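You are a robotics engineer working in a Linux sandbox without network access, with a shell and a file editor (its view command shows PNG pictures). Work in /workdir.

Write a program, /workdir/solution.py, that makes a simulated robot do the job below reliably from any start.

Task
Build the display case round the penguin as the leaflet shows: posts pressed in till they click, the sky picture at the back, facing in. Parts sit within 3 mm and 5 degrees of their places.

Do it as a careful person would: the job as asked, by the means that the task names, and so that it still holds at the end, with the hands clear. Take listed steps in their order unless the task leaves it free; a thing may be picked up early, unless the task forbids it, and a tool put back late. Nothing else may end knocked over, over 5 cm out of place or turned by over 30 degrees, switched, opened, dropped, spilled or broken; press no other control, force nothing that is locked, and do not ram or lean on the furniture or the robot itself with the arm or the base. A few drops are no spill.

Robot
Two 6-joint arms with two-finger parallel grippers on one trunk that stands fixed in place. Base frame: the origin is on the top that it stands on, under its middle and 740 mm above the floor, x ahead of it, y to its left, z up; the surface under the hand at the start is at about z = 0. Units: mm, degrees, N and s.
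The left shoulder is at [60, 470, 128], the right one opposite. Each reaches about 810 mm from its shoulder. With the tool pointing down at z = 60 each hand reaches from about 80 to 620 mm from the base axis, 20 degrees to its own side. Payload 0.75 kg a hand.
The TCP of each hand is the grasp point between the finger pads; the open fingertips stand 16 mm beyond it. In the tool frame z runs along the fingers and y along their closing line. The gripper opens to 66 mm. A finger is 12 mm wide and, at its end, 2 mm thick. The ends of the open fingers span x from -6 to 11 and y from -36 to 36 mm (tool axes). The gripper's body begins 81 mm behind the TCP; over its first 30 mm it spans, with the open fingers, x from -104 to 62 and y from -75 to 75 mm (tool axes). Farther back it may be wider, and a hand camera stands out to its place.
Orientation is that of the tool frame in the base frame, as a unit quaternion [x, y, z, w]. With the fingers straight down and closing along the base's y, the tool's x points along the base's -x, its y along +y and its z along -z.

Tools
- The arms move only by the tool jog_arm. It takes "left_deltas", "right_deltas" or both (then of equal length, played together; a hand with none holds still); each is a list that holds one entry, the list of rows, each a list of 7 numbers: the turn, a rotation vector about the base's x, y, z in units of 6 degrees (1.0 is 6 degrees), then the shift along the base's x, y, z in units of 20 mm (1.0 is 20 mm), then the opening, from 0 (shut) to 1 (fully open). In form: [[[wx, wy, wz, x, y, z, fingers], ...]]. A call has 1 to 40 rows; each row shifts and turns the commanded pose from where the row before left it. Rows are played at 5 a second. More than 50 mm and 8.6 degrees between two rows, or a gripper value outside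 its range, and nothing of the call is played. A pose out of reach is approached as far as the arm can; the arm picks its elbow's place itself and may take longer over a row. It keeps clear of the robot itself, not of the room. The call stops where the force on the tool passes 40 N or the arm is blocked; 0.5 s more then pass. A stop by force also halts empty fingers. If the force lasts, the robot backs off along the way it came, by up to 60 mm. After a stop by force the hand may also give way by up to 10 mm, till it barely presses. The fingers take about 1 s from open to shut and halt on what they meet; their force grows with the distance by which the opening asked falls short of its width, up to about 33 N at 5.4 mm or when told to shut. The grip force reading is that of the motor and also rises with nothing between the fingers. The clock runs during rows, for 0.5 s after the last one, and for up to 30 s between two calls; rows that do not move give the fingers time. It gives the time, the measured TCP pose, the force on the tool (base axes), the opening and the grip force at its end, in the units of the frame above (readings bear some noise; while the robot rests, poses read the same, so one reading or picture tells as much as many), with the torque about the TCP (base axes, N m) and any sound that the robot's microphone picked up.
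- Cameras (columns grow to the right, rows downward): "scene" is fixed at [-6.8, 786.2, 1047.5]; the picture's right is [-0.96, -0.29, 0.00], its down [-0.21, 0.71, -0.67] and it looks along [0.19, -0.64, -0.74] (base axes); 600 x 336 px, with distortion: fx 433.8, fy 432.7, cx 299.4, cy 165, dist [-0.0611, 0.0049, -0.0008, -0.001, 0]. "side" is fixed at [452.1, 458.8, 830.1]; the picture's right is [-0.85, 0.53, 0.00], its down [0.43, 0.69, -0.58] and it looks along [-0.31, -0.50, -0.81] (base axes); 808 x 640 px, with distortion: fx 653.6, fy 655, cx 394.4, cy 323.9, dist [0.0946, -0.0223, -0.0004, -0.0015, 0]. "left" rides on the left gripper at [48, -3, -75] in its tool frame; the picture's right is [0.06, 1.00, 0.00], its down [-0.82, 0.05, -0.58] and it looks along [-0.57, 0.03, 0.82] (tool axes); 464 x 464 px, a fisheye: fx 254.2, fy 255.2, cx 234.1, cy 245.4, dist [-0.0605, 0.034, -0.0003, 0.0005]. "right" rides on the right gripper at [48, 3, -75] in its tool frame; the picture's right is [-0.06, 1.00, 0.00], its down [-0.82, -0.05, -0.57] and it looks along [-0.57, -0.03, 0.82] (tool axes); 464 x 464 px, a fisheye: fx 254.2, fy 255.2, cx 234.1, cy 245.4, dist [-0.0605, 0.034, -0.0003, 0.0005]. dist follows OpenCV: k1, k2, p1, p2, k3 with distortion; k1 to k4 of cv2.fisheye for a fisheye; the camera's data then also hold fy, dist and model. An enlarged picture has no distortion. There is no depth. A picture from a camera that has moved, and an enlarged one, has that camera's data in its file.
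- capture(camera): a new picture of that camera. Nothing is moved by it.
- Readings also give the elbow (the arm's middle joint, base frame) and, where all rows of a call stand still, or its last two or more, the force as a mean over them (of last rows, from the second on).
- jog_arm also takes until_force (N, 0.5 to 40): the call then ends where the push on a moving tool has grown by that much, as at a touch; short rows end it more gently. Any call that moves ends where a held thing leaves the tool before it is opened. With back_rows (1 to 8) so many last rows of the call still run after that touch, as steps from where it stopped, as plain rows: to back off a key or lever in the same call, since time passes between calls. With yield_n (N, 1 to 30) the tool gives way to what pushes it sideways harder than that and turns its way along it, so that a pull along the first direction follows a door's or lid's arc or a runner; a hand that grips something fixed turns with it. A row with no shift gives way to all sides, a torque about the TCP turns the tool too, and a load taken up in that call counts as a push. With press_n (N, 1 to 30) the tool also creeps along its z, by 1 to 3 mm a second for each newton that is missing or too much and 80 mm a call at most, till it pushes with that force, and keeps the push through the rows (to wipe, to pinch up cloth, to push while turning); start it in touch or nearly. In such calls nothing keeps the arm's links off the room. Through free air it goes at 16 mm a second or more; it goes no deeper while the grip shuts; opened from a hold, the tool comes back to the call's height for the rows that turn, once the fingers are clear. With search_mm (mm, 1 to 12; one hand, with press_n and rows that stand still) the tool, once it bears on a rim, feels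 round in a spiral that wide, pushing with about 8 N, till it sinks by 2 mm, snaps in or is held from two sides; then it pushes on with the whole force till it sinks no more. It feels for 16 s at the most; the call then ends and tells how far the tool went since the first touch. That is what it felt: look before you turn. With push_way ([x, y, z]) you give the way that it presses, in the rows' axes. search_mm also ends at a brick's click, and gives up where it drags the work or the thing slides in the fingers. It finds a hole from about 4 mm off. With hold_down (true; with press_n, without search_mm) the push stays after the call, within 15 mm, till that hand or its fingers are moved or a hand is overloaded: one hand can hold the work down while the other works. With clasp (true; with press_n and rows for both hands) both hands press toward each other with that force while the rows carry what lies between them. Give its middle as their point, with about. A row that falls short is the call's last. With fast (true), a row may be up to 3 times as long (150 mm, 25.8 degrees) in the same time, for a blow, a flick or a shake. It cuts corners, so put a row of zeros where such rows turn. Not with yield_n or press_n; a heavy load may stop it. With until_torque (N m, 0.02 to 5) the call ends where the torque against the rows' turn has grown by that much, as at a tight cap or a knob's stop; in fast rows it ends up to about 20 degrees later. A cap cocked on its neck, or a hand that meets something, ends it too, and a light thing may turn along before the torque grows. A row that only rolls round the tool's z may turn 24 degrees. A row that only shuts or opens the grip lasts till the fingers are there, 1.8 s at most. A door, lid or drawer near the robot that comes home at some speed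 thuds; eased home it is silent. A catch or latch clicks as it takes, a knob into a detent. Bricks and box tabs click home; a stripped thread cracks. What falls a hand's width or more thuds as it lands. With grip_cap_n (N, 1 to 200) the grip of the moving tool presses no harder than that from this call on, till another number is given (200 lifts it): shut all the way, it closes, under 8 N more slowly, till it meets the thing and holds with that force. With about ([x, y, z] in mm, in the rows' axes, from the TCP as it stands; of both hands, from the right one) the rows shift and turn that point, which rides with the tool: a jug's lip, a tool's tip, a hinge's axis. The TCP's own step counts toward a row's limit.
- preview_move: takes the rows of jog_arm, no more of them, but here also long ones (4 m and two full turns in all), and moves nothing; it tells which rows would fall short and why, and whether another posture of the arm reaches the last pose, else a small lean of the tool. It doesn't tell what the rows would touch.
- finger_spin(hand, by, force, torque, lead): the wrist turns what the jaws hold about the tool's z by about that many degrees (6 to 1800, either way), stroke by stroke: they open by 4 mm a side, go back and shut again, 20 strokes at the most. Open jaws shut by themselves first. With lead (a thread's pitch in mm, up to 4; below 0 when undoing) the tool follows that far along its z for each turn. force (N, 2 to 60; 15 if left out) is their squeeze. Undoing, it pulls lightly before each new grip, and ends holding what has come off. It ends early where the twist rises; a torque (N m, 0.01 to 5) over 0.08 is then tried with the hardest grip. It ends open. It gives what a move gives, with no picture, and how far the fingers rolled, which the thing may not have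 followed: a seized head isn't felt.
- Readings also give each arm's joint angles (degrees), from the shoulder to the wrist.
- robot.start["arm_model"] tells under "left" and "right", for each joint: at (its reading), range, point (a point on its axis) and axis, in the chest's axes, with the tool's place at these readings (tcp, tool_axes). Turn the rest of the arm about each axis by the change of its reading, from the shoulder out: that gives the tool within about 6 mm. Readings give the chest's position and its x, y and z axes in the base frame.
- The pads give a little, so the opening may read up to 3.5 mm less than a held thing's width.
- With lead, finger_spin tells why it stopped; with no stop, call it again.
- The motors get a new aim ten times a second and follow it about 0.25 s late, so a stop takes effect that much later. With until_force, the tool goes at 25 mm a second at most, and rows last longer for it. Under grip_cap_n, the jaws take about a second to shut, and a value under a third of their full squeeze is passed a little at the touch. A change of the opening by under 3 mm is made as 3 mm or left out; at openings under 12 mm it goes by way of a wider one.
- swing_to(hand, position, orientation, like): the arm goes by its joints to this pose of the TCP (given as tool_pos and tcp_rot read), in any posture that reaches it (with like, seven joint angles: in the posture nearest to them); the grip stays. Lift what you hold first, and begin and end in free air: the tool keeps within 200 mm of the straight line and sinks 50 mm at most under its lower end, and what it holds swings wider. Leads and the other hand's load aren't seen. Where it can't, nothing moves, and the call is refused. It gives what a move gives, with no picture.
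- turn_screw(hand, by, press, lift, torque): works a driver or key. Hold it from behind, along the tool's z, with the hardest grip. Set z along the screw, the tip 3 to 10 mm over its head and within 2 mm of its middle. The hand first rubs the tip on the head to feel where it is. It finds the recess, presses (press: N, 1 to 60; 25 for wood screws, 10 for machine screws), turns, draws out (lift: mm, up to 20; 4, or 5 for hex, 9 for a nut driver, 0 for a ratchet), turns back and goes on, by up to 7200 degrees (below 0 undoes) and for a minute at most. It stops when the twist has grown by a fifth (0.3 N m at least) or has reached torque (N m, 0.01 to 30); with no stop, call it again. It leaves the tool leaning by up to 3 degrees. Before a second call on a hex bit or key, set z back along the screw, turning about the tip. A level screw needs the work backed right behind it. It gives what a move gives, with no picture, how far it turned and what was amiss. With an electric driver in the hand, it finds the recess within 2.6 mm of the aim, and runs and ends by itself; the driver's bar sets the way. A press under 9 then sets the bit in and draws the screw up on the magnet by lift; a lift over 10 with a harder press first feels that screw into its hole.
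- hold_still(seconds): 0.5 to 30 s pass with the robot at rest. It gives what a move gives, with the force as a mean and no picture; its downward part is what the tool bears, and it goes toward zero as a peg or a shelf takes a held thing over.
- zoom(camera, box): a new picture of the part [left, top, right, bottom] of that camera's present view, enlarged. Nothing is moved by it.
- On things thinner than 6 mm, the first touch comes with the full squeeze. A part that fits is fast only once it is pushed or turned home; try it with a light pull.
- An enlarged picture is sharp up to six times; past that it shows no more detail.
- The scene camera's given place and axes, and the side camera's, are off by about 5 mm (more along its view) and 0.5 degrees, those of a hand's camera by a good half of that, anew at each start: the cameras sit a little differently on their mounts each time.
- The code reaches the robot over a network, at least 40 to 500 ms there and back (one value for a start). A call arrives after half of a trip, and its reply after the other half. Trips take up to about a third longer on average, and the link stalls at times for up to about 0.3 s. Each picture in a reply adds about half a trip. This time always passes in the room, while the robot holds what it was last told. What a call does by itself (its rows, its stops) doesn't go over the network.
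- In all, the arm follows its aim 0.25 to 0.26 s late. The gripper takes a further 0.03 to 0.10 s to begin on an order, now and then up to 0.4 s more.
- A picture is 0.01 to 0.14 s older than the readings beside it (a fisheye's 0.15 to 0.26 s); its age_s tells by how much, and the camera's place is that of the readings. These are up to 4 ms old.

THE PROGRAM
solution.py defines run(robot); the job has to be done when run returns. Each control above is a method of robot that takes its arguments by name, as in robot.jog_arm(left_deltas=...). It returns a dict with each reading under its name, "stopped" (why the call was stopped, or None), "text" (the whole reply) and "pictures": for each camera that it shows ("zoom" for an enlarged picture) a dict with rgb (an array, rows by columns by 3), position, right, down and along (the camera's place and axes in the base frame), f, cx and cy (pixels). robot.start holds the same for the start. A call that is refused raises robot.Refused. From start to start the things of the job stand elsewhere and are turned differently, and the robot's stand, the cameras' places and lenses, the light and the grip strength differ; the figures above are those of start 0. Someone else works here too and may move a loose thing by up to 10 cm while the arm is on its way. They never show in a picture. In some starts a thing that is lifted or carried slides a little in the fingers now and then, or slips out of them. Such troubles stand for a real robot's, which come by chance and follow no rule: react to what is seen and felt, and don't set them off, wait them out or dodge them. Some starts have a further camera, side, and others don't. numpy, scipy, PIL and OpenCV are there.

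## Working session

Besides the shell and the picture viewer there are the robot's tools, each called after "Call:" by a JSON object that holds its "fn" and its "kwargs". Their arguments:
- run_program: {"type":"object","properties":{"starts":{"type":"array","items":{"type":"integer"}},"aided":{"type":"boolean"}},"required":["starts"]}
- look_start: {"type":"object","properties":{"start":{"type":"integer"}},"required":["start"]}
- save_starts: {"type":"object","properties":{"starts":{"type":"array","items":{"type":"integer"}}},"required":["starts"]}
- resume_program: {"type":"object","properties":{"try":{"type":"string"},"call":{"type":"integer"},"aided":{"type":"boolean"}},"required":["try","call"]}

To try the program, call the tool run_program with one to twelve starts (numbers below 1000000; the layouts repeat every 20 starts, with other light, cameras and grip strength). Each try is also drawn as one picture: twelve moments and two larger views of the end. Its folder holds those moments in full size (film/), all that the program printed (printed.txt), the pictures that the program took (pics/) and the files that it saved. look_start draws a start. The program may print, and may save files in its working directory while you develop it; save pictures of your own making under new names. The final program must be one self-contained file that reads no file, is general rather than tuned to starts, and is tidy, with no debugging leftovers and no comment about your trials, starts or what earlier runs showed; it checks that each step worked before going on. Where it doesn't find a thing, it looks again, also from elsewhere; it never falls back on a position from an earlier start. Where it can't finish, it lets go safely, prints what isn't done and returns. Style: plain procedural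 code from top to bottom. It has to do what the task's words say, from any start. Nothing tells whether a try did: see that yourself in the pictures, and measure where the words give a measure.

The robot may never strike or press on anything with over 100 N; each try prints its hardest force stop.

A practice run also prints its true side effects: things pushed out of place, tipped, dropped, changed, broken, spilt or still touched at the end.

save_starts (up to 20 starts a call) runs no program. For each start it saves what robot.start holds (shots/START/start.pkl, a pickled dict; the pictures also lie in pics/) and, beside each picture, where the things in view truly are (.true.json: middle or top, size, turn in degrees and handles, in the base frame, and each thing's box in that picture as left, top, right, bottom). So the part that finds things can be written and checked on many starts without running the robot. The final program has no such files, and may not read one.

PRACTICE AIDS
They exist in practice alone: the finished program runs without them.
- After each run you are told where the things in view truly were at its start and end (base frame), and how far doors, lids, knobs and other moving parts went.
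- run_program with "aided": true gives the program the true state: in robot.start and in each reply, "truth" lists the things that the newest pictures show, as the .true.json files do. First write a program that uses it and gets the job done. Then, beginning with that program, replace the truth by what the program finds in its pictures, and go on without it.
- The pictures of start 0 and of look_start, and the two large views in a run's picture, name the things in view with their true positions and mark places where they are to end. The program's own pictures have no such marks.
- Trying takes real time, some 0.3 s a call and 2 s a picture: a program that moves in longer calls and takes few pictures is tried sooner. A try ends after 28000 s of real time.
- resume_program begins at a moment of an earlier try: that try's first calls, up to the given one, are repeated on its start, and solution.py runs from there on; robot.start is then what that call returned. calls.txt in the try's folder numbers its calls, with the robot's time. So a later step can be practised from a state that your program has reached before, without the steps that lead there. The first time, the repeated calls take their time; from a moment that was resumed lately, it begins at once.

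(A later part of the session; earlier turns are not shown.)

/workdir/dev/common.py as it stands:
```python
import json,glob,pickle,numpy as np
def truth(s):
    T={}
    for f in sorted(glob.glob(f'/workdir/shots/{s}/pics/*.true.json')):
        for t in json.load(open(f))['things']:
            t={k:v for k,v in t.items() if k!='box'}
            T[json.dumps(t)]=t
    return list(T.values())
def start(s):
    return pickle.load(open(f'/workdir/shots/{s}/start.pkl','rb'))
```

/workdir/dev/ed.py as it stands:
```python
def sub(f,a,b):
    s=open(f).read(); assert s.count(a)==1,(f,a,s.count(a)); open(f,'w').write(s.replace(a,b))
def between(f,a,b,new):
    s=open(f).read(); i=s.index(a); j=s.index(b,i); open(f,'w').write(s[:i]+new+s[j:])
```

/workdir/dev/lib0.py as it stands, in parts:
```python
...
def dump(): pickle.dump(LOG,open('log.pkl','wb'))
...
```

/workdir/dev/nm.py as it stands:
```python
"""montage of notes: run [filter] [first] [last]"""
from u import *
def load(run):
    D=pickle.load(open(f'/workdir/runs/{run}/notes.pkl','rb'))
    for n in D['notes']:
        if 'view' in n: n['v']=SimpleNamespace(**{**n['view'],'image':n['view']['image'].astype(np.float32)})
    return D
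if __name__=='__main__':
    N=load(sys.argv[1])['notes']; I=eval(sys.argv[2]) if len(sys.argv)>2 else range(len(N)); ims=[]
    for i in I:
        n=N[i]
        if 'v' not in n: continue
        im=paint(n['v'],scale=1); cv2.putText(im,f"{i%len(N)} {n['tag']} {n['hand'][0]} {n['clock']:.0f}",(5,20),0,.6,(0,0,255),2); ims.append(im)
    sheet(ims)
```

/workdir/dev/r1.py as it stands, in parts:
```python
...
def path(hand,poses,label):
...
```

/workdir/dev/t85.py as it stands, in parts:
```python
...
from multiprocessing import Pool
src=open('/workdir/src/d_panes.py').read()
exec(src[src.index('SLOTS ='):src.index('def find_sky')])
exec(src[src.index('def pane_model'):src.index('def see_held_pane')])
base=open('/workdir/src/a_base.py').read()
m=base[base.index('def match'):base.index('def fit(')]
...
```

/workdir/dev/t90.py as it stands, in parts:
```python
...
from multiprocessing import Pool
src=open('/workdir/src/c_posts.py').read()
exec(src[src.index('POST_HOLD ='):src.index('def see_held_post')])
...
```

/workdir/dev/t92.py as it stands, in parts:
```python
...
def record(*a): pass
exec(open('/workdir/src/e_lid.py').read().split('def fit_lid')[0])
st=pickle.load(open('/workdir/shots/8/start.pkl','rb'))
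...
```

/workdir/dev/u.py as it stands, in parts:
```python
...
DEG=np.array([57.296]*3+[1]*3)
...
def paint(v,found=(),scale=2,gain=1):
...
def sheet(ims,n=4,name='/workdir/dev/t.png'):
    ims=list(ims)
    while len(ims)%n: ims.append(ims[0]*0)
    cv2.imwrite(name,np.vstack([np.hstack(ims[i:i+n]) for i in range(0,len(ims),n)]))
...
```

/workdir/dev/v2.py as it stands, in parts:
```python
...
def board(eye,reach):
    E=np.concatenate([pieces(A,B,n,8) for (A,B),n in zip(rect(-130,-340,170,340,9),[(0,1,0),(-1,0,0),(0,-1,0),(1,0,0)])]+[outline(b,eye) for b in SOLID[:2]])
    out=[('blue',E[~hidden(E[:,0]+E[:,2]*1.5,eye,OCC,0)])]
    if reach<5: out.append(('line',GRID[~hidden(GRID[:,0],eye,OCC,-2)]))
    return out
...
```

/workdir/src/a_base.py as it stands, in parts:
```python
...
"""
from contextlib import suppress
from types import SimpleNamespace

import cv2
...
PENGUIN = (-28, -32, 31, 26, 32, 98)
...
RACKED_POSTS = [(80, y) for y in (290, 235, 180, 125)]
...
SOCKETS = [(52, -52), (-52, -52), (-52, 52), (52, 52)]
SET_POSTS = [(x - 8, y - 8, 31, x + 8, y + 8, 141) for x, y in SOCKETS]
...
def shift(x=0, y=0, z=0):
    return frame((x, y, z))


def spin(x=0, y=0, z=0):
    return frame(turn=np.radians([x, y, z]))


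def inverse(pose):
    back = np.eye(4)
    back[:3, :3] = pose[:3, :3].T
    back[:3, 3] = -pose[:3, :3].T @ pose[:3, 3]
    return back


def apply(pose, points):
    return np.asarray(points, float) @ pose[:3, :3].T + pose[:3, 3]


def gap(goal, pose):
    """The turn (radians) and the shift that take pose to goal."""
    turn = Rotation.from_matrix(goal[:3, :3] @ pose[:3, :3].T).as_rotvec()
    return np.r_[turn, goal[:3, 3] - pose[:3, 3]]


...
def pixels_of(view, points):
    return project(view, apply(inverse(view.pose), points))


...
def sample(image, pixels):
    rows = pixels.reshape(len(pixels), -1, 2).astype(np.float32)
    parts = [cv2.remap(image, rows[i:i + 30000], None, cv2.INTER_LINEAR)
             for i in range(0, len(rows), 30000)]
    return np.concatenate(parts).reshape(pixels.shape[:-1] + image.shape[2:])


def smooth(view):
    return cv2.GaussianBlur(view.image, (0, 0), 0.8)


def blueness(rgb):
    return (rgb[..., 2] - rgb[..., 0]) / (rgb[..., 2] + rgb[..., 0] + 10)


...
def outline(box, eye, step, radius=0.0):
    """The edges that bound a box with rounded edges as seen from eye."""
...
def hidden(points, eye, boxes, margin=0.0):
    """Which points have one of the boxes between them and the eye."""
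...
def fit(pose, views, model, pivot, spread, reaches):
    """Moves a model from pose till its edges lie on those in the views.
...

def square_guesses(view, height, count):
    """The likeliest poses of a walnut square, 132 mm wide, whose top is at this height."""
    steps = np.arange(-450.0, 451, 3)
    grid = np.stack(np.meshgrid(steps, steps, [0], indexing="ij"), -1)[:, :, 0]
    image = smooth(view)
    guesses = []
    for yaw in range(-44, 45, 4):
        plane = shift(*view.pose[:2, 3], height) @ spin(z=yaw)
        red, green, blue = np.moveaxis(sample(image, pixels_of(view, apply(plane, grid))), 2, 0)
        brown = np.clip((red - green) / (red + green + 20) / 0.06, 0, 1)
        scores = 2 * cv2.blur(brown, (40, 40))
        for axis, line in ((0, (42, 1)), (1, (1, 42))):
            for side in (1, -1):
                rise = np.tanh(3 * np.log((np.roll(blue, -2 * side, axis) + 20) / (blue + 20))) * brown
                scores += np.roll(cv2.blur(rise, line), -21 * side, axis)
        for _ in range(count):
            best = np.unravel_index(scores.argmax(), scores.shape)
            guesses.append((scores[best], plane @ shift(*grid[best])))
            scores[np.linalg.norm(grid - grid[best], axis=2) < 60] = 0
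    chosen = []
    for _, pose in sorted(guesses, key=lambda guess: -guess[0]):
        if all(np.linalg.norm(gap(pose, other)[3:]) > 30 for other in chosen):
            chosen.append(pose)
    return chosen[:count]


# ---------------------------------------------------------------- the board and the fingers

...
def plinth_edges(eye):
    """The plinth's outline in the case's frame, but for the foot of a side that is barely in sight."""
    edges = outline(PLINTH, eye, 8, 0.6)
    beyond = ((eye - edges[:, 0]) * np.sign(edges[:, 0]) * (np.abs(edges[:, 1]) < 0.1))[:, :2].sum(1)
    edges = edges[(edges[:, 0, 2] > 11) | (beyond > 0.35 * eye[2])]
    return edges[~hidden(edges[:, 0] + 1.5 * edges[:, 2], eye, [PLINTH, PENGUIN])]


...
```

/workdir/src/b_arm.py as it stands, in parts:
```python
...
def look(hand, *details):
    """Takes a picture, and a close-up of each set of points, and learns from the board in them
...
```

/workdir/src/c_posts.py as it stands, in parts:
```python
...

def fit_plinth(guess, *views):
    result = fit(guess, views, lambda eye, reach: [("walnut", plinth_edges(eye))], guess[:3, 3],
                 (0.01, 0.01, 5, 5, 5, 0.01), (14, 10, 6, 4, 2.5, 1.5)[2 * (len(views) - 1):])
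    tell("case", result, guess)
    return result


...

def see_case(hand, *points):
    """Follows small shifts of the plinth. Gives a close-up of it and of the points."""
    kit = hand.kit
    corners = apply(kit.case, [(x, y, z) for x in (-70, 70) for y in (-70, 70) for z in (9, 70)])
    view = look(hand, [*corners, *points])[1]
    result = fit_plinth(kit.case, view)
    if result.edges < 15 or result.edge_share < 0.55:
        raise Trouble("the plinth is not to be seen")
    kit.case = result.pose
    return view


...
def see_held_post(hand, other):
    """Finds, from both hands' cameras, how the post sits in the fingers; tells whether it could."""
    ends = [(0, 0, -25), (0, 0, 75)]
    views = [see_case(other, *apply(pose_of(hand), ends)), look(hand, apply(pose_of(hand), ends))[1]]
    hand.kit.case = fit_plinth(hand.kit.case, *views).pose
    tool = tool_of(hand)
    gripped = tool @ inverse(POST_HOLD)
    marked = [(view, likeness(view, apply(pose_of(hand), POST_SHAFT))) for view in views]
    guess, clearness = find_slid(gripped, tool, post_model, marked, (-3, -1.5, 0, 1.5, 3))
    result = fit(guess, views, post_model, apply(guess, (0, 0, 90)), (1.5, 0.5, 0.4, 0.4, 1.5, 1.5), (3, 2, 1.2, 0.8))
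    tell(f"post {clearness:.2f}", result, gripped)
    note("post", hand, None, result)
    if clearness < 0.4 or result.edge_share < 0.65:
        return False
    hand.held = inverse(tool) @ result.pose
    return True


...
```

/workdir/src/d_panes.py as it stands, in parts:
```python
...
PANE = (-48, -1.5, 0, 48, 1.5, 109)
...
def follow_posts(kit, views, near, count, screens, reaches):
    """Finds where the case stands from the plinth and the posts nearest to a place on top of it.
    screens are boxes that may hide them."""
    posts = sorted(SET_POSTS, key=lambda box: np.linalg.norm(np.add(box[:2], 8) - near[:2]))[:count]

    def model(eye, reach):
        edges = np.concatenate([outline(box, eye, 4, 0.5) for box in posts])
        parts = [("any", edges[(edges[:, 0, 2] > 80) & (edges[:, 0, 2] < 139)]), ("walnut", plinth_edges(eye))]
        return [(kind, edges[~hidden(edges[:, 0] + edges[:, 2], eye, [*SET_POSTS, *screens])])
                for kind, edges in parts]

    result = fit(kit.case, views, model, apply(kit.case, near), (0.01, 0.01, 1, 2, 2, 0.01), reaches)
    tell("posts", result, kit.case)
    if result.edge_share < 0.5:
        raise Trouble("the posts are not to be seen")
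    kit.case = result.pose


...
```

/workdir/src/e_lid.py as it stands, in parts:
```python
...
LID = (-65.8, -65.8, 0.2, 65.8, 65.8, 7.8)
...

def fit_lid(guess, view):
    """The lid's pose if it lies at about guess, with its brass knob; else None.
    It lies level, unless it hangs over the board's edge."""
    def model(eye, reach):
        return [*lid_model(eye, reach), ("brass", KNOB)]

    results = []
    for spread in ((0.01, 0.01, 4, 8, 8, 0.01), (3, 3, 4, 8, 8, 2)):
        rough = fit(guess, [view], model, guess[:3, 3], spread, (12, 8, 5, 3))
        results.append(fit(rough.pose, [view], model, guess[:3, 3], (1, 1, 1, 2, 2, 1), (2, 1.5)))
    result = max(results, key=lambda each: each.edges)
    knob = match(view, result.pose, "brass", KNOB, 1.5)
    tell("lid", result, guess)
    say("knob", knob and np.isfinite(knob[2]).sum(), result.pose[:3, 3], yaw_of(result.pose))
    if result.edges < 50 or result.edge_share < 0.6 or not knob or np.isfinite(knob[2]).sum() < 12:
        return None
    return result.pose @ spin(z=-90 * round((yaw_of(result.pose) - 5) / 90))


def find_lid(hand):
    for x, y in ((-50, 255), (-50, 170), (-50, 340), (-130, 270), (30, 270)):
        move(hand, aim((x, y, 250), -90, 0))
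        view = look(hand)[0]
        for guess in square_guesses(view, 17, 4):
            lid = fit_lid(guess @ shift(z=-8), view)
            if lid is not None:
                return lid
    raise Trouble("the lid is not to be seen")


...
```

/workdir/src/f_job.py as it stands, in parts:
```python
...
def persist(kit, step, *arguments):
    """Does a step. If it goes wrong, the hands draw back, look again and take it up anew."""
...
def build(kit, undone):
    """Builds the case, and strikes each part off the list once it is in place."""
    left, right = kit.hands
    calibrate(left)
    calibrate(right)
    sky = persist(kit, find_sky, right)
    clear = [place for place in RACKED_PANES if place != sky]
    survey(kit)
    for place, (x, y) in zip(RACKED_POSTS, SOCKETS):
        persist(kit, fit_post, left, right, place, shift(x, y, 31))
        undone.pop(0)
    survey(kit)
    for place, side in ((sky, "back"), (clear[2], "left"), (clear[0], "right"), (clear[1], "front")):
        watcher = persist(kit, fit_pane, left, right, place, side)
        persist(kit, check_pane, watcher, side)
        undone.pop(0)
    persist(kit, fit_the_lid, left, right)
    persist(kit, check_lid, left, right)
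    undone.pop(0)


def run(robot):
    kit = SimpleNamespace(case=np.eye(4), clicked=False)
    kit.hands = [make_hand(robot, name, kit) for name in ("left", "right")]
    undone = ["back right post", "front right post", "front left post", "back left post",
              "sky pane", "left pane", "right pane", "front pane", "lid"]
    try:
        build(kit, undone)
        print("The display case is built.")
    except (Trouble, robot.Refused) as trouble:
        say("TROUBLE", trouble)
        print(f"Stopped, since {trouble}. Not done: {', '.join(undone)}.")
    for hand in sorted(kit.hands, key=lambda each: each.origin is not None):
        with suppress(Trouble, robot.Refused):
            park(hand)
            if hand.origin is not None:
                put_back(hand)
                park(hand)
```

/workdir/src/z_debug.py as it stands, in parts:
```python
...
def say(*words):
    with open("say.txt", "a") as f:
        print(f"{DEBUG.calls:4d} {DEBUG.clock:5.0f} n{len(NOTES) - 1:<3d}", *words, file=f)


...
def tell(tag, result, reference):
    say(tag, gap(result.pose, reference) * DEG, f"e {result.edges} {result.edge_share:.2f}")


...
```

```bash
cd /workdir/dev; grep -E ' case |RETRY|INJECT' ../runs/033_start319/say.txt | tail -22 | cut -c1-150;  grep -E ' case |RETRY|INJECT' ../runs/033_start318/say.txt | sed -n '/44 216/,$p' | cut -c1-150
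cat > t100.py <<'E'
from nm import *
ims=[]
for run,I in (('033_start332',[72,83]),('033_start319',[136,142]),('033_start318',[77,89]),('033_start327',[132,138])):
    N=load(run)['notes']
    for i in I:
        n=N[i]; im=paint(n['v'],scale=1,gain=1.2); cv2.putText(im,f"{run[-3:]} {i} {n['hand'][0]}",(5,20),0,.6,(0,0,255),2); ims.append(im)
sheet(ims)
E
python3 t100.py
```

```text
 174   253 n38  case [-0.    0.    8.99 -6.82 -2.28 -0.  ] e 4 0.06
 174   253 n38  case [-0.   -0.    0.01 -9.22 12.29 -0.  ] e 36 0.58
 178   260 n40  case [ 0.    0.   -0.21  0.11  0.19  0.  ] e 34 0.92
 182   264 n43  case [ 0.    0.    0.04  0.06 -0.14  0.  ] e 34 0.92
 184   264 n45  case [ 0.    0.    0.08  0.04 -0.   -0.  ] e 38 0.83
 195   280 n48  case [ 0.    0.   -0.04 -0.18 -0.   -0.  ] e 32 0.86
 197   280 n50  case [ 0.    0.    0.08  0.07  0.01 -0.  ] e 49 0.84
 242   346 n55  case [-0.    0.   -0.15 -0.26 -0.08 -0.  ] e 33 0.87
 246   351 n58  case [-0.    0.   -0.01  0.05 -0.01 -0.  ] e 31 0.82
 248   351 n60  case [ 0.    0.    0.    0.08  0.01 -0.  ] e 38 0.67
 259   366 n63  case [-0.    0.    0.03  0.05  0.01 -0.  ] e 31 0.82
 261   366 n65  case [-0.    0.   -0.01 -0.03  0.01 -0.  ] e 38 0.63
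 295   420 n67  case [ 0.    0.   -0.22 -0.6   0.13 -0.  ] e 38 0.61
 295   420 n67  case [  0.    -0.     0.1   -5.22 -12.13  -0.  ] e 28 0.46
 295   420 n67  case [  0.     0.    -8.18   6.25 -11.21  -0.  ] e 28 0.45
 583   805 n130    !! INJECT case 63 220 -11
 593   815 n135 RETRY the posts are not to be seen
 599   828 n136 case [-0.   -0.   -1.71  4.95  9.23 -0.  ] e 2 0.03
 608   838 n141 RETRY the posts are not to be seen
 614   850 n142 case [ 0.    0.   10.14 -7.3   0.06  0.  ] e 4 0.07
 623   860 n147 RETRY the posts are not to be seen
 629   873 n148 case [ 0.    0.   10.29 -7.21  0.04  0.  ] e 8 0.13
 297   342 n69     !! INJECT case 44 216 0
 313   364 n76  RETRY the posts are not to be seen
 319   375 n77  case [ 0.   -0.   -3.84 12.07 11.08 -0.  ] e 12 0.19
 319   375 n77  case [  0.     0.     3.72  -1.52 -10.13  -0.  ] e 25 0.41
 328   383 n82  RETRY the posts are not to be seen
 334   394 n83  case [  0.    -0.   -12.46   3.47   4.29  -0.  ] e 6 0.10
 334   394 n83  case [  0.     0.    -0.09  -2.03 -12.12  -0.  ] e 28 0.46
 334   394 n83  case [  0.     0.   -12.28   7.52 -11.93  -0.  ] e 28 0.45
 343   402 n88  RETRY the posts are not to be seen
 349   412 n89  case [ 0.   -0.   -0.07 -0.   -0.83  0.  ] e 1 0.02
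 349   412 n89  case [  0.     0.    -4.25  -5.05 -12.67  -0.  ] e 38 0.61
 683   754 n169    !! INJECT tilt 12
 698   773 n170    !! INJECT case 17 262 7
 708   786 n174 RETRY the posts are not to be seen
 714   796 n175 case [-0.   -0.   -6.67  2.22 16.99 -0.  ] e 34 0.55
```

View /workdir/dev/t.png

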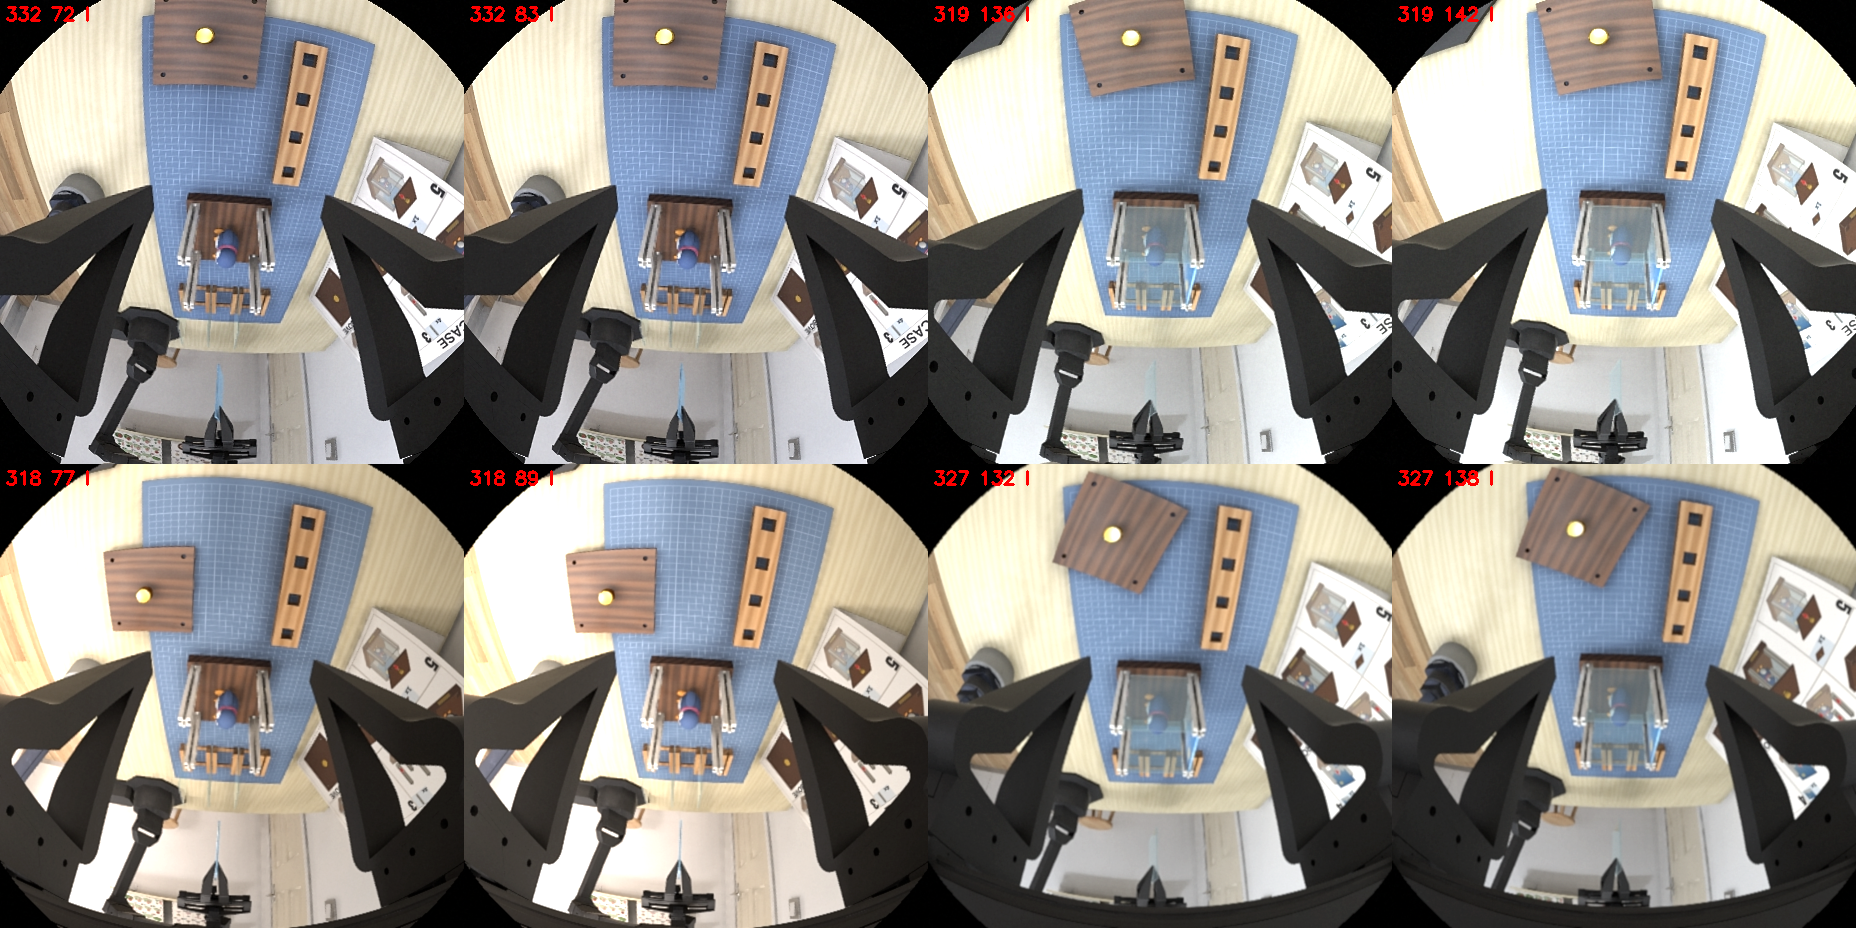

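```bash
cd /workdir; python3 - <<'E'
import glob,re,numpy as np
from collections import defaultdict
D=defaultdict(list)
for f in glob.glob('runs/03[012]_*/say.txt'):
    st=None;k=0
    for l in open(f):
        if ' PANE ' in l: st=l.split('PANE')[1].split()[0]; k=0
        if ' LID' in l: st='lid'
        m=re.search(r' posts \[(.*)\] e (\d+) ([\d.]+)',l)
        if m:
            D[st,0 if st=='lid' else k%2].append((float(m[3]),int(m[2]))); k+=1
for k,v in sorted(D.items()):
    v=np.array(v); print(k,len(v),np.percentile(v[:,0],[0,1,5,50]).round(2),np.percentile(v[:,1],[0,5,50]))
E
grep -h ' posts ' runs/033_start328/say.txt runs/033_start316/say.txt | awk '{print $3,$(NF-1),$NF}' | tr '\n' ';'
grep -hE 'seated' runs/03[012]_*/say.txt | grep -v LID | awk '{print $12}' | sort -n | awk '{a[NR]=$1} END{print "";print a[1],a[2],a[3],a[int(NR/2)],a[NR-2],a[NR-1],a[NR]}'
```

```text
('back', 0) 91 [0.84 0.84 0.86 0.9 ] [157. 160. 169.]
('back', 1) 91 [0.8  0.81 0.82 0.87] [ 97.  117.5 136. ]
('front', 0) 89 [0.66 0.66 0.67 0.77] [134.  137.8 156. ]
('front', 1) 89 [0.69 0.69 0.7  0.78] [ 98.  110.4 138. ]
('left', 0) 89 [0.7  0.71 0.72 0.78] [135. 139. 151.]
('left', 1) 89 [0.62 0.64 0.68 0.77] [ 88.  101.4 121. ]
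('lid', 0) 99 [0.65 0.76 0.76 0.83] [165.  207.9 297. ]
('right', 0) 106 [0.73 0.73 0.78 0.84] [142.   151.25 160.5 ]
('right', 1) 106 [0.67 0.7  0.73 0.76] [110. 115. 129.]
n84 171 0.90;n84 142 0.90;n89 168 0.90;n89 134 0.86;n94 154 0.83;n94 114 0.80;n105 72 0.38;n105 be seen;n111 108 0.55;n111 89 0.51;n116 104 0.54;n116 90 0.51;n121 108 0.56;n121 87 0.57;n126 109 0.56;n126 88 0.50;n131 97 0.50;n131 112 0.58;n136 106 0.55;n136 85 0.56;n141 105 0.54;n141 103 0.58;n148 109 0.56;n148 93 0.55;n153 112 0.57;n153 90 0.56;n158 106 0.55;n158 105 0.57;n163 101 0.52;n163 79 0.54;n168 99 0.51;n168 101 0.55;n175 144 0.74;n175 116 0.69;n180 143 0.74;n180 111 0.71;n185 146 0.75;n185 108 0.73;n71 174 0.93;n71 143 0.89;n76 177 0.95;n76 148 0.91;n81 171 0.92;n81 132 0.89;n92 58 0.26;n92 be seen;n98 101 0.52;n98 90 0.54;n103 120 0.62;n103 80 0.48;n103 be seen;n109 129 0.66;n109 83 0.56;n114 123 0.63;n114 84 0.52;n119 123 0.63;n119 87 0.51;n124 123 0.63;n124 81 0.59;n129 123 0.63;n129 87 0.51;n134 128 0.66;n134 89 0.51;n139 124 0.64;n139 87 0.57;n144 124 0.64;n144 86 0.55;n151 152 0.78;n151 123 0.79;n156 156 0.80;n156 128 0.82;n161 156 0.80;n161 118 0.81;n171 154 0.79;n171 119 0.68;n176 162 0.84;n176 128 0.72;n181 164 0.85;n181 123 0.79;n191 159 0.79;n191 153 0.80;n196 154 0.76;n196 151 0.81;n201 159 0.78;n201 134 0.78;n210 95 0.23;n210 be seen;n215 330 0.81;n220 320 0.79;n225 286 0.81;n230 213 0.83;
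-1.9 -1.9 -1.9 0.9 40.2 40.9 50.2
```

```bash
cd /workdir; grep -lE 'moved' runs/*/printed.txt | head; ls runs/032_start313; grep -iE 'someone|moved' -r runs/03*/*.txt | cut -c1-220 | head
```

```text
runs/009_start1/printed.txt
calls.txt
film
film.png
notes.pkl
pics
printed.txt
say.txt
solution.py
```

```bash
cd /workdir/dev; cat > t101.py <<'E'
from nm import *
import glob,re
# collect survey views with the true case (taken from the last trusted value)
S=[]
for d in sorted(glob.glob('/workdir/runs/03[123]_*')):
    run=os.path.basename(d)
    try: N=load(run)['notes']
    except Exception as e: print(run,e); continue
    posts=0;panes=0;seen=set();true=np.eye(4);fake=False
    for l in open(d+'/say.txt'):
        w=l.split(); i=int(w[2][1:])
        if 'INJECT case' in l and not fake:
            true=N[i]['case']; fake=True
        if w[3]=='POST': cur=tuple(w[4:]); seen.add(cur)
        if w[3]=='home': panes=max(panes,1)
        if w[3]=='PANE': seen|={1}
        if w[3]=='case' and N[i]['tag']=='look' and 'v' in N[i] and N[i]['v'].dist is not None and N[i]['pose'][2,3]>255 and abs(abs(N[i]['pose'][1,3])-230)<30:
            posts=4 if 1 in seen else max(0,len(seen)-1)
            if len(seen)==4 and run[:3]!='033': posts=4
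            key=(run,i)
            if S and S[-1]['key']==key: continue
            S.append(dict(key=key,v=N[i]['v'],posts=posts,panes=panes,true=true if fake else N[i]['case'],hand=N[i]['hand']))
pickle.dump(S,open('o101.pkl','wb'))
from collections import Counter
print(len(S),Counter((s['posts'],s['panes'],s['hand']) for s in S))
E
python3 t101.py
```

```text
90 Counter({(0, 0, 'left'): 26, (4, 0, 'left'): 26, (4, 1, 'left'): 13, (3, 0, 'left'): 8, (4, 1, 'right'): 8, (1, 0, 'right'): 4, (2, 0, 'right'): 3, (0, 0, 'right'): 1, (3, 0, 'right'): 1})
```

```bash
cd /workdir/dev; cat > t102.py <<'E'
from u import *
from multiprocessing import Pool
S=pickle.load(open('o101.pkl','rb'))
def case_model(posts, shown, screens=(), low=80):
    def model(eye, reach):
        edges = np.concatenate([np.zeros((0,3,3))]+[outline(box, eye, 4, 0.5) for box in shown])
        parts = [("walnut", plinth_edges(eye)),("any", edges[(edges[:, 0, 2] > low) & (edges[:, 0, 2] < 139)])]
        return [(kind, edges[~hidden(edges[:, 0] + edges[:, 2], eye, [PENGUIN,*posts, *screens])])
                for kind, edges in parts if len(edges)]
    return model
def case_guesses(view, case, model, count):
    image=np.log(smooth(view)+20)
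    grey=np.exp(-(image.std(2)/0.05)**2)
    steps=np.arange(-18.,19,4)
    shifts=np.stack(np.meshgrid(steps,steps,[0]),-1).reshape(-1,1,3)
    G=[]
    for x in range(-80,81,40):
      for y in range(-80,81,40):
        for yaw in range(-24,25,4):
            pose=shift(x,y)@case@spin(z=yaw)
            scores=0
            for kind,edges in model(apply(inverse(pose),view.pose[:3,3]),0):
                if kind=='any': edges=edges[::3]
                inner,outer=(sample(image[...,2] if kind=='walnut' else grey,pixels_of(view,apply(pose,edges[:,0]+way*edges[:,2])+shifts)) for way in (-3,3))
                scores=scores+(np.tanh(2*(outer-inner)) if kind=='walnut' else inner-outer).mean(1)
            G.append((scores.max(),shift(*shifts[scores.argmax(),0])@pose))
    G.sort(key=lambda g:-g[0])
    return G[:count]
def job(k):
    s=S[k]; rng=np.random.default_rng(k); r,a,yaw=rng.uniform([8,0,-20],[95,6.28,20])
    prior=shift(r*np.cos(a),r*np.sin(a))@s['true']@spin(z=yaw)
    posts=SET_POSTS[:s['posts']]; m=case_model(posts,posts)
    t=time.process_time()
    G=case_guesses(s['v'],prior,m,6)
    R=[fit(g,[s['v']],m,g[:3,3],(0.01,0.01,3,4,4,0.01),(6,4,2.5,1.5)) for _,g in G]
    b=max(R,key=lambda r:r.edges*r.edge_share)
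    t=time.process_time()-t
    return f"{s['key']} {s['posts']}{s['panes']}{s['hand'][0]} {t:.1f}s g {G[0][0]:.2f} {(gap(G[0][1],s['true'])*DEG)[2:5]} best {(gap(b.pose,s['true'])*DEG)[2:5]} e {b.edges} {b.edge_share:.2f}"
if __name__=='__main__':
    with Pool(os.cpu_count()) as p:
        for l in p.map(job,range(len(S))): print(l)
E
nproc; OMP_NUM_THREADS=1 python3 t102.py > o102.txt; awk 'NR%2' o102.txt
```

```text
2
('031_start203', 3) 00l 0.4s g 0.69 [1.64 2.19 0.93] best [-0.19  0.05 -0.61] e 55 0.89
('031_start300', 3) 00l 0.4s g 0.74 [ 0.57  0.8  -0.65] best [-0.05 -0.26 -0.59] e 56 0.90
('031_start301', 3) 00l 0.4s g 0.81 [-0.95  0.17 -0.26] best [ 0.01 -0.11 -0.26] e 61 0.98
('031_start302', 3) 00l 0.4s g 0.78 [-1.24 -0.27 -0.29] best [-0.02 -0.13 -0.15] e 60 0.97
('031_start303', 3) 00l 0.4s g 0.76 [ 0.75 -1.68 -1.02] best [-0.03 -0.13  0.01] e 60 0.97
('031_start304', 3) 00l 0.4s g 0.71 [ 1.14  2.02 -2.05] best [-0.23 -0.06 -0.28] e 58 0.94
('031_start305', 3) 00l 0.4s g 0.76 [-0.43 -1.86  0.12] best [-0.01 -0.18  0.06] e 61 0.98
('031_start306', 3) 00l 0.4s g 0.73 [ 0.11 -1.48 -0.38] best [-0.13 -0.25 -0.22] e 56 0.90
('031_start307', 3) 00l 0.4s g 0.75 [-0.24 -1.95 -1.77] best [-0.05 -0.32 -0.07] e 58 0.94
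('031_start308', 3) 00l 0.4s g 0.75 [-0.77  1.21  0.17] best [-0.07 -0.07 -0.08] e 58 0.94
('031_start308', 78) 10r 0.6s g 1.64 [ 0.87 -1.4   1.87] best [-0.05 -0.1   0.43] e 72 0.90
('031_start309', 3) 00l 0.4s g 0.79 [-0.46 -1.49 -0.14] best [-0.04 -0.07 -0.15] e 61 0.98
('031_start310', 3) 00l 0.4s g 0.76 [-1.01 -0.38 -1.35] best [-0.19 -0.06 -0.29] e 59 0.95
('032_start308', 3) 00l 0.4s g 0.74 [-1.3  -0.99  0.52] best [-0.06 -0.17  0.07] e 58 0.94
('032_start311', 3) 00l 0.4s g 0.74 [-1.37 -0.6  -0.51] best [-0.   -0.08 -0.34] e 55 0.89
('032_start311', 143) 41l 0.9s g 0.63 [ -0.31 -15.72  -1.68] best [ -5.82  -8.21 -12.08] e 98 0.63
('032_start312', 79) 40l 0.9s g 1.25 [-0.91 -1.74  0.42] best [-0.04 -0.61 -0.12] e 138 0.91
('032_start313', 79) 40l 0.9s g 1.21 [ 1.71 -0.22 -0.02] best [ 0.23 -0.31  0.31] e 139 0.91
('032_start314', 79) 40l 0.9s g 0.73 [-0.25 -1.01  0.18] best [ 0.14 -0.65  0.55] e 135 0.89
('032_start315', 79) 40l 0.9s g 1.33 [ 0.82 -1.88  0.26] best [-0.1  -0.66  0.  ] e 140 0.92
('033_start316', 64) 30l 0.8s g 1.05 [ 1.68 -3.04 -0.97] best [-0.2  -1.17  0.37] e 110 0.82
('033_start316', 104) 41r 0.9s g 0.87 [2.34 0.19 2.32] best [ 0.32 -1.12  1.06] e 133 0.88
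('033_start316', 211) 41r 0.9s g 0.82 [ 0.23 -2.94  0.64] best [ 0.23 -0.78  0.86] e 120 0.79
('033_start317', 38) 20r 0.7s g 1.45 [ 2.9  -1.22 -1.54] best [ 0.   -0.39 -0.07] e 86 0.88
('033_start317', 70) 30l 0.8s g 0.89 [ 0.55 -0.44 -1.56] best [-0.32 -0.7   0.01] e 113 0.84
('033_start317', 141) 41l 0.9s g 0.84 [ 1.92  0.22 -0.28] best [-0.4  -0.8   0.32] e 92 0.61
('033_start318', 3) 00l 0.4s g 0.77 [ 0.78 -1.05 -1.59] best [ 0.08 -0.28 -0.28] e 58 0.94
('033_start318', 67) 30l 0.8s g 0.74 [-0.81 -1.17  2.86] best [-0.23 -0.07  0.16] e 106 0.79
('033_start318', 83) 40l 0.9s g 0.95 [-0.77  0.77  1.54] best [-0.28 -0.03  0.19] e 130 0.86
('033_start318', 175) 41r 0.9s g 0.99 [-2.28 -0.66 -1.98] best [ 0.11 -0.21 -0.28] e 111 0.73
('033_start319', 38) 20r 0.7s g 1.68 [ 2.19 -2.31  0.14] best [ 0.24 -0.69 -0.07] e 86 0.88
('033_start319', 136) 41l 0.9s g 1.24 [-0.77  1.    1.  ] best [-0.4  -0.69  0.04] e 108 0.71
('033_start319', 148) 41l 0.9s g 1.18 [-1.37  0.86  0.99] best [-0.52 -0.79  0.14] e 108 0.71
('033_start321', 23) 10r 0.6s g 1.56 [-1.08 -1.25 -0.65] best [ 0.01 -0.07 -0.1 ] e 72 0.90
('033_start321', 70) 40l 0.9s g 1.52 [-1.06 -1.07  1.05] best [-0.66 -1.01  0.55] e 129 0.85
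('033_start321', 72) 40l 0.9s g 1.38 [ 0.89 -0.83  1.45] best [-0.75 -1.11  0.61] e 130 0.86
('033_start327', 64) 30l 0.8s g 1.11 [ 1.26 -1.18  1.39] best [-0.49 -1.44  1.21] e 116 0.87
('033_start327', 138) 41l 0.9s g 1.06 [-0.94  0.9  -1.  ] best [-6.37 -5.89  4.71] e 109 0.68
('033_start328', 3) 00l 0.4s g 0.80 [-0.7  -0.19 -1.34] best [-0.08 -0.23 -0.14] e 62 1.00
('033_start328', 77) 30l 0.8s g 0.76 [8.72 4.21 3.3 ] best [-0.06 -0.44  0.01] e 108 0.81
('033_start328', 143) 41r 0.9s g 1.08 [ 1.47  1.59 -1.68] best [1.12 1.54 0.51] e 107 0.70
('033_start332', 3) 00l 0.4s g 0.79 [ 0.71 -0.2  -1.14] best [-0.14 -0.03 -0.25] e 60 0.97
('033_start332', 72) 40l 0.9s g 1.38 [ 1.97 -0.07 -0.23] best [ 0.08 -0.76  0.91] e 134 0.88
('033_start332', 104) 40l 0.9s g 1.52 [ 0.62 -2.15  0.88] best [-0.09 -1.    0.88] e 136 0.89
('033_start332', 174) 41l 0.9s g 1.45 [-0.46 -1.58  1.19] best [-0.31 -0.77  0.99] e 125 0.82
```

```bash
cd /workdir/dev; cat > t103.py <<'E'
from u import *
from multiprocessing import Pool
from t102 import case_model,S
def case_guesses(view, case, model, count, mode):
    image=np.log(smooth(view)+20)
    grey=np.exp(-(image.std(2)/0.05)**2)
    notblue=np.clip((0.12-blueness(smooth(view)))/0.1,0,1)*np.clip((smooth(view)[...,2]-70)/60,0,1)
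    steps=np.arange(-18.,19,4)
    shifts=np.stack(np.meshgrid(steps,steps,[0]),-1).reshape(-1,1,3)
    G=[]
    for x in range(-80,81,40):
      for y in range(-80,81,40):
        for yaw in range(-24,25,3):
            pose=shift(x,y)@case@spin(z=yaw)
            scores=0
            for kind,edges in model(apply(inverse(pose),view.pose[:3,3]),0):
                inner,outer=(sample(image,pixels_of(view,apply(pose,edges[:,0]+way*edges[:,2])+shifts)) for way in (-2.5,2.5))
                d=outer-inner
                if kind=='walnut': s=d[...,2]
                elif mode==0: s=np.linalg.norm(d,axis=2)*.6
                elif mode==1: s=-d[...,0]
                elif mode==2: s=(d[...,2]-d[...,0])*1.5
                scores=scores+np.tanh(2*s).mean(1)
            G.append((scores.max(),shift(*shifts[scores.argmax(),0])@pose))
    G.sort(key=lambda g:-g[0])
    return G[:count]
def job(k):
    s=S[k]; rng=np.random.default_rng(k); r,a,yaw=rng.uniform([8,0,-20],[95,6.28,20])
    prior=shift(r*np.cos(a),r*np.sin(a))@s['true']@spin(z=yaw)
    posts=SET_POSTS[:s['posts']]; m=case_model(posts,posts)
    out=[]
    for mode in (0,1,2):
        G=case_guesses(s['v'],prior,m,10,mode)
        R=[fit(g,[s['v']],m,g[:3,3],(0.01,0.01,3,4,4,0.01),(4,3,2,1.5)) for _,g in G]
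        b=max(R,key=lambda r:r.edges*r.edge_share)
        out.append([np.abs(gap(G[0][1],s['true'])*DEG).max(),np.abs(gap(b.pose,s['true'])*DEG).max(),b.edge_share])
    return out
if __name__=='__main__':
    K=[k for k,s in enumerate(S) if s['posts']]
    with Pool(2) as p: O=np.array(p.map(job,K))
    print((O[:,:,0]>5).sum(0),(O[:,:,1]>2.5).sum(0),len(K))
    for k,o in zip(K,O):
        if o[:,1].max()>2.5 or o[:,2].min()<.7: print(S[k]['key'],S[k]['posts'],S[k]['panes'],o.ravel())
E
OMP_NUM_THREADS=1 python3 t103.py
```

```text
[0 0 1] [ 7  7 10] 63
('031_start203', 64) 4 0 [1.76 0.68 0.86 1.76 0.68 0.86 3.96 4.19 0.66]
('031_start302', 64) 4 0 [0.97 0.62 0.87 0.97 0.62 0.87 3.71 3.14 0.72]
('032_start311', 143) 4 1 [ 1.68 12.17  0.64  1.68  0.26  0.62  1.68 12.17  0.64]
('033_start317', 137) 4 1 [1.68 4.92 0.63 3.01 5.89 0.64 3.01 5.88 0.64]
('033_start317', 141) 4 1 [1.92 4.58 0.63 1.08 4.58 0.63 1.08 4.58 0.63]
('033_start319', 136) 4 1 [2.23 0.69 0.71 1.   6.03 0.72 1.   6.03 0.72]
('033_start319', 142) 4 1 [ 2.87  9.47  0.73  1.35 10.48  0.73  1.35  6.26  0.7 ]
('033_start319', 148) 4 1 [0.99 6.13 0.7  0.99 6.13 0.7  0.99 6.12 0.7 ]
('033_start328', 106) 4 1 [1.92 7.47 0.74 1.92 7.47 0.74 1.92 7.47 0.74]
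('033_start328', 170) 4 1 [2.44 7.89 0.73 2.44 7.88 0.72 2.44 7.89 0.73]
```

```bash
cd /workdir/src; mkdir -p old6; cp [a-f]_*.py old6/; PYTHONPATH=../dev python3 - <<'E'
from ed import *
between('c_posts.py','def fit_plinth(guess','def see_case(hand','''def case_model(kit, posts, screens=()):
    """The plinth and the upper parts of these posts, but for what the case itself and the screens hide."""
    def model(eye, reach):
        edges = np.concatenate([np.zeros((0, 3, 3))] + [outline(box, eye, 4, 0.5) for box in posts])
        parts = [("walnut", plinth_edges(eye)), ("any", edges[(edges[:, 0, 2] > 80) & (edges[:, 0, 2] < 139)])]
        return [(kind, edges[~hidden(edges[:, 0] + edges[:, 2], eye, [PENGUIN, *kit.posts, *screens])])
                for kind, edges in parts if len(edges)]

    return model


def fit_plinth(kit, *views):
    result = fit(kit.case, views, case_model(kit, []), kit.case[:3, 3],
                 (0.01, 0.01, 5, 5, 5, 0.01), (14, 10, 6, 4, 2.5, 1.5)[2 * (len(views) - 1):])
    tell("case", result, kit.case)
    return result


def case_guess(view, case, model):
    """The pose, up to about 110 mm from this one, at which the case's outline has most contrast."""
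    image = np.log(smooth(view) + 20)
    steps = np.arange(-18.0, 19, 4)
    shifts = np.stack(np.meshgrid(steps, steps, [0]), -1).reshape(-1, 3)
    guesses = []
    for x, y, yaw in product(range(-100, 101, 40), range(-100, 101, 40), range(-36, 37, 3)):
        pose = shift(x, y) @ case @ spin(z=yaw)
        scores = 0
        for kind, edges in model(apply(inverse(pose), view.pose[:3, 3]), 0):
            sides = (apply(pose, edges[:, 0] + way * edges[:, 2]) + shifts[:, None] for way in (-2.5, 2.5))
            inner, outer = (sample(image, pixels_of(view, points)) for points in sides)
            contrast = 2 * (outer - inner)[..., 2] if kind == "walnut" else 1.2 * np.linalg.norm(outer - inner, axis=2)
            scores = scores + np.tanh(contrast).mean(1)
        guesses.append((shift(*shifts[scores.argmax()]) @ pose, scores.max()))
    return max(guesses, key=lambda guess: guess[1])[0]


def find_case(hand):
    """Seeks the case, which stands loose, all round its last place; tells whether it is seen."""
    kit = hand.kit
    view, model = look(hand)[0], case_model(kit, kit.posts)
    guess = case_guess(view, kit.case, model)
    result = fit(guess, [view], model, guess[:3, 3], (0.01, 0.01, 2, 3, 3, 0.01), (4, 3, 2, 1.5))
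    tell("case", result, kit.case)
    if result.edges < 20 or result.edge_share < 0.55:
        return False
    kit.case = result.pose
    return True


''')
sub('c_posts.py','result = fit_plinth(kit.case, view)','result = fit_plinth(kit, view)')
sub('c_posts.py','fit_plinth(hand.kit.case, *views)','fit_plinth(hand.kit, *views)')
between('d_panes.py','    posts = sorted(SET_POSTS','    tell("posts"','''    posts = sorted(SET_POSTS, key=lambda box: np.linalg.norm(np.add(box[:2], 8) - near[:2]))[:count]
    result = fit(kit.case, views, case_model(kit, posts, screens), apply(kit.case, near),
                 (0.01, 0.01, 1, 2, 2, 0.01), reaches)
''')
sub('f_job.py','''    for place, (x, y) in zip(RACKED_POSTS, SOCKETS):
        persist(kit, fit_post, left, right, place, shift(x, y, 31))
''','''    for place, (x, y), post in zip(RACKED_POSTS, SOCKETS, SET_POSTS):
        persist(kit, fit_post, left, right, place, shift(x, y, 31))
        kit.posts.append(post)
''')
sub('f_job.py','case=np.eye(4), clicked=False','case=np.eye(4), posts=[], clicked=False')
sub('a_base.py','from contextlib import suppress\n','from contextlib import suppress\nfrom itertools import product\n')
s=open('a_base.py').read()
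i=s.index('def square_guesses'); j=s.index('# ---------------------------------------------------------------- the board and the fingers')
sq=s[i:j]; open('a_base.py','w').write(s[:i]+s[j:])
sq=sq.replace('''def square_guesses(view, height, count):
    """The likeliest poses of a walnut square, 132 mm wide, whose top is at this height."""''','''def lid_guesses(view, count):
    """The likeliest poses of the lid, a walnut square, lying on the board."""''').replace('view.pose[:2, 3], height)','view.pose[:2, 3], 17)').replace('plane @ shift(*grid[best])))','plane @ shift(*grid[best][:2], -8)))')
sub('e_lid.py','def fit_lid(guess',sq+'def fit_lid(guess')
sub('e_lid.py','''square_guesses(view, 17, 4):
            lid = fit_lid(guess @ shift(z=-8), view)''','''lid_guesses(view, 4):
            lid = fit_lid(guess, view)''')
E
./mk; cd ../dev; cat > t104.py <<'E'
from u import *
from multiprocessing import Pool
exec(open('/workdir/src/c_posts.py').read().split('def see_case')[0])
S=pickle.load(open('o101.pkl','rb'))
def job(k):
    s=S[k]; rng=np.random.default_rng(k); r,a,yaw=rng.uniform([8,0,-30],[105,6.28,30])
    kit=SimpleNamespace(posts=SET_POSTS[:s['posts']]); m=case_model(kit,kit.posts); out=[]
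    for r in (r,190):
        prior=shift(r*np.cos(a),r*np.sin(a))@s['true']@spin(z=yaw)
        t=time.process_time(); g=case_guess(s['v'],prior,m); t=time.process_time()-t
        b=fit(g,[s['v']],m,g[:3,3],(0.01,0.01,2,3,3,0.01),(4,3,2,1.5))
        out.append([t,np.abs(gap(g,s['true'])*DEG).max(),np.abs(gap(b.pose,s['true'])*DEG).max(),b.edge_share])
    return out
if __name__=='__main__':
    with Pool(2) as p: O=np.array(p.map(job,range(len(S))))
    print(np.percentile(O[:,0],[0,50,100],axis=0))
    for s,o in zip(S,O):
        if o[0,2]>1.5 or o[0,3]<.65 or o[1,3]>.5: print(s['key'],s['posts'],s['panes'],o.ravel())
E
OMP_NUM_THREADS=1 python3 t104.py
```

```text
unused []
long lines [1021, 1443]
[[0.73 0.44 0.08 0.57]
 [2.58 1.64 0.51 0.88]
 [3.02 5.2  5.94 1.  ]]
('031_start300', 3) 0 0 [  0.84   2.15   0.61   0.89   0.83 179.3  179.48   0.76]
('031_start301', 64) 4 0 [ 2.78  1.48  0.54  0.89  2.6  63.72 65.4   0.67]
('031_start303', 64) 4 0 [  2.55   0.89   0.08   0.89   2.56 106.98 104.01   0.57]
('031_start305', 64) 4 0 [ 2.96  1.74  0.18  0.88  2.9  68.23 70.24  0.57]
('031_start306', 3) 0 0 [  0.82   2.     0.25   0.9    0.83 251.81 251.05   0.82]
('031_start306', 64) 4 0 [ 3.01  1.06  0.46  0.88  2.99 64.18 72.11  0.54]
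('031_start307', 64) 4 0 [  2.8    2.22   0.33   0.87   2.59 126.99 128.95   0.55]
('031_start308', 3) 0 0 [  0.8    1.15   0.09   0.94   0.82 235.94 238.11   0.71]
('031_start308', 49) 1 0 [  1.29   1.57   0.38   0.93   1.26 107.51 110.22   0.51]
('032_start308', 3) 0 0 [  0.74   1.41   0.17   0.94   0.75 171.07 170.78   0.59]
('032_start308', 79) 4 0 [ 2.62  1.27  0.24  0.9   2.58 57.   56.21  0.6 ]
('032_start311', 3) 0 0 [  0.8    2.17   0.35   0.89   0.8  240.15 238.51   0.6 ]
('032_start311', 143) 4 1 [  2.63   1.84   0.48   0.59   2.56 213.35 212.03   0.25]
('032_start315', 3) 0 0 [  0.79   1.66   0.21   0.92   0.81 239.27 238.59   0.65]
('032_start315', 79) 4 0 [  2.61   1.86   0.66   0.92   2.64 112.   111.31   0.53]
('033_start316', 64) 3 0 [ 2.18  1.59  1.16  0.82  2.21 59.97 69.21  0.56]
('033_start316', 93) 4 1 [ 2.58  2.06  1.04  0.86  2.6  74.85 76.62  0.53]
('033_start316', 104) 4 1 [ 2.67  2.98  1.13  0.87  2.64 86.06 86.28  0.53]
('033_start317', 137) 4 1 [  2.63   2.04   0.78   0.62   2.6  212.53 212.62   0.28]
('033_start317', 141) 4 1 [  2.64   0.9    0.8    0.61   2.67 108.91 106.96   0.47]
('033_start318', 8) 0 0 [  0.8    1.13   0.09   0.94   0.8  132.3  131.65   0.52]
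('033_start318', 77) 4 0 [ 2.68  1.9   0.35  0.88  2.68 44.34 46.95  0.53]
('033_start318', 83) 4 0 [ 2.66  1.69  0.28  0.86  2.66 90.93 89.9   0.57]
('033_start319', 3) 0 0 [  0.84   1.02   0.25   0.92   0.84 238.94 238.61   0.68]
('033_start319', 67) 3 0 [ 2.3   4.02  3.94  0.7   2.26 82.26 81.43  0.61]
('033_start319', 136) 4 1 [ 2.72  1.84  1.53  0.57  2.76 99.97 96.91  0.58]
('033_start321', 67) 3 0 [  2.18   2.16   1.14   0.83   2.12 113.92 111.56   0.58]
('033_start321', 70) 4 0 [ 2.69  2.27  1.01  0.85  2.76 37.18 37.25  0.57]
('033_start321', 72) 4 0 [  2.83   1.69   1.12   0.86   2.85 117.36 117.76   0.57]
('033_start327', 132) 4 1 [  3.02   2.7    1.57   0.57   2.97 129.48 130.84   0.45]
('033_start327', 138) 4 1 [  2.85   1.85   1.44   0.63   2.85 194.43 193.12   0.38]
('033_start328', 63) 3 0 [  2.36   3.37   3.36   0.74   2.39 102.37 101.9    0.55]
('033_start328', 143) 4 1 [  2.96   5.2    5.94   0.61   2.86 298.73 297.54   0.23]
('033_start328', 170) 4 1 [  2.96   2.65   1.52   0.66   2.91 302.47 301.64   0.45]
('033_start332', 3) 0 0 [  0.87   1.88   0.25   0.97   0.88 236.6  237.86   0.69]
('033_start332', 64) 3 0 [  2.41   1.25   0.9    0.82   2.37 184.59 185.09   0.51]
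('033_start332', 83) 4 0 [ 2.94  2.1   1.13  0.86  2.81 96.97 96.75  0.56]
('033_start332', 104) 4 0 [  2.83   1.63   0.99   0.89   2.82 119.43 113.87   0.51]
('033_start332', 132) 4 1 [  2.86   1.66   0.88   0.86   2.85 115.9  118.34   0.62]
('033_start332', 174) 4 1 [ 2.86  2.18  0.98  0.83  2.83 63.72 63.95  0.56]
('033_start332', 185) 4 1 [  2.81   2.63   1.19   0.79   2.82 118.57 118.77   0.54]
```

```bash
cd /workdir; python3 - <<'E'
import glob,re,numpy as np
V=[]
for f in glob.glob('runs/03[012]_*/say.txt')+glob.glob('runs/02[6-9]_*/say.txt'):
    for l in open(f):
        m=re.search(r' posts \[(.*)\] e (\d+) ([\d.]+)',l)
        if m:
            v=np.array(m[1].split(),float); V.append((abs(v[2]),np.hypot(v[3],v[4]),float(m[3]),f[5:18],l.split()[2]))
A=np.array([v[:3] for v in V]); print(len(A),np.percentile(A,[0,0.2,1,50,99,99.8,100],axis=0).round(2))
for v in sorted(V,key=lambda v:-v[1])[:8]: print(v)
for v in sorted(V,key=lambda v:v[2])[:8]: print(v)
E
```

```text
Traceback (most recent call last):
  File "<stdin>", line 7, in <module>
ValueError: could not convert string to float: ']'
```

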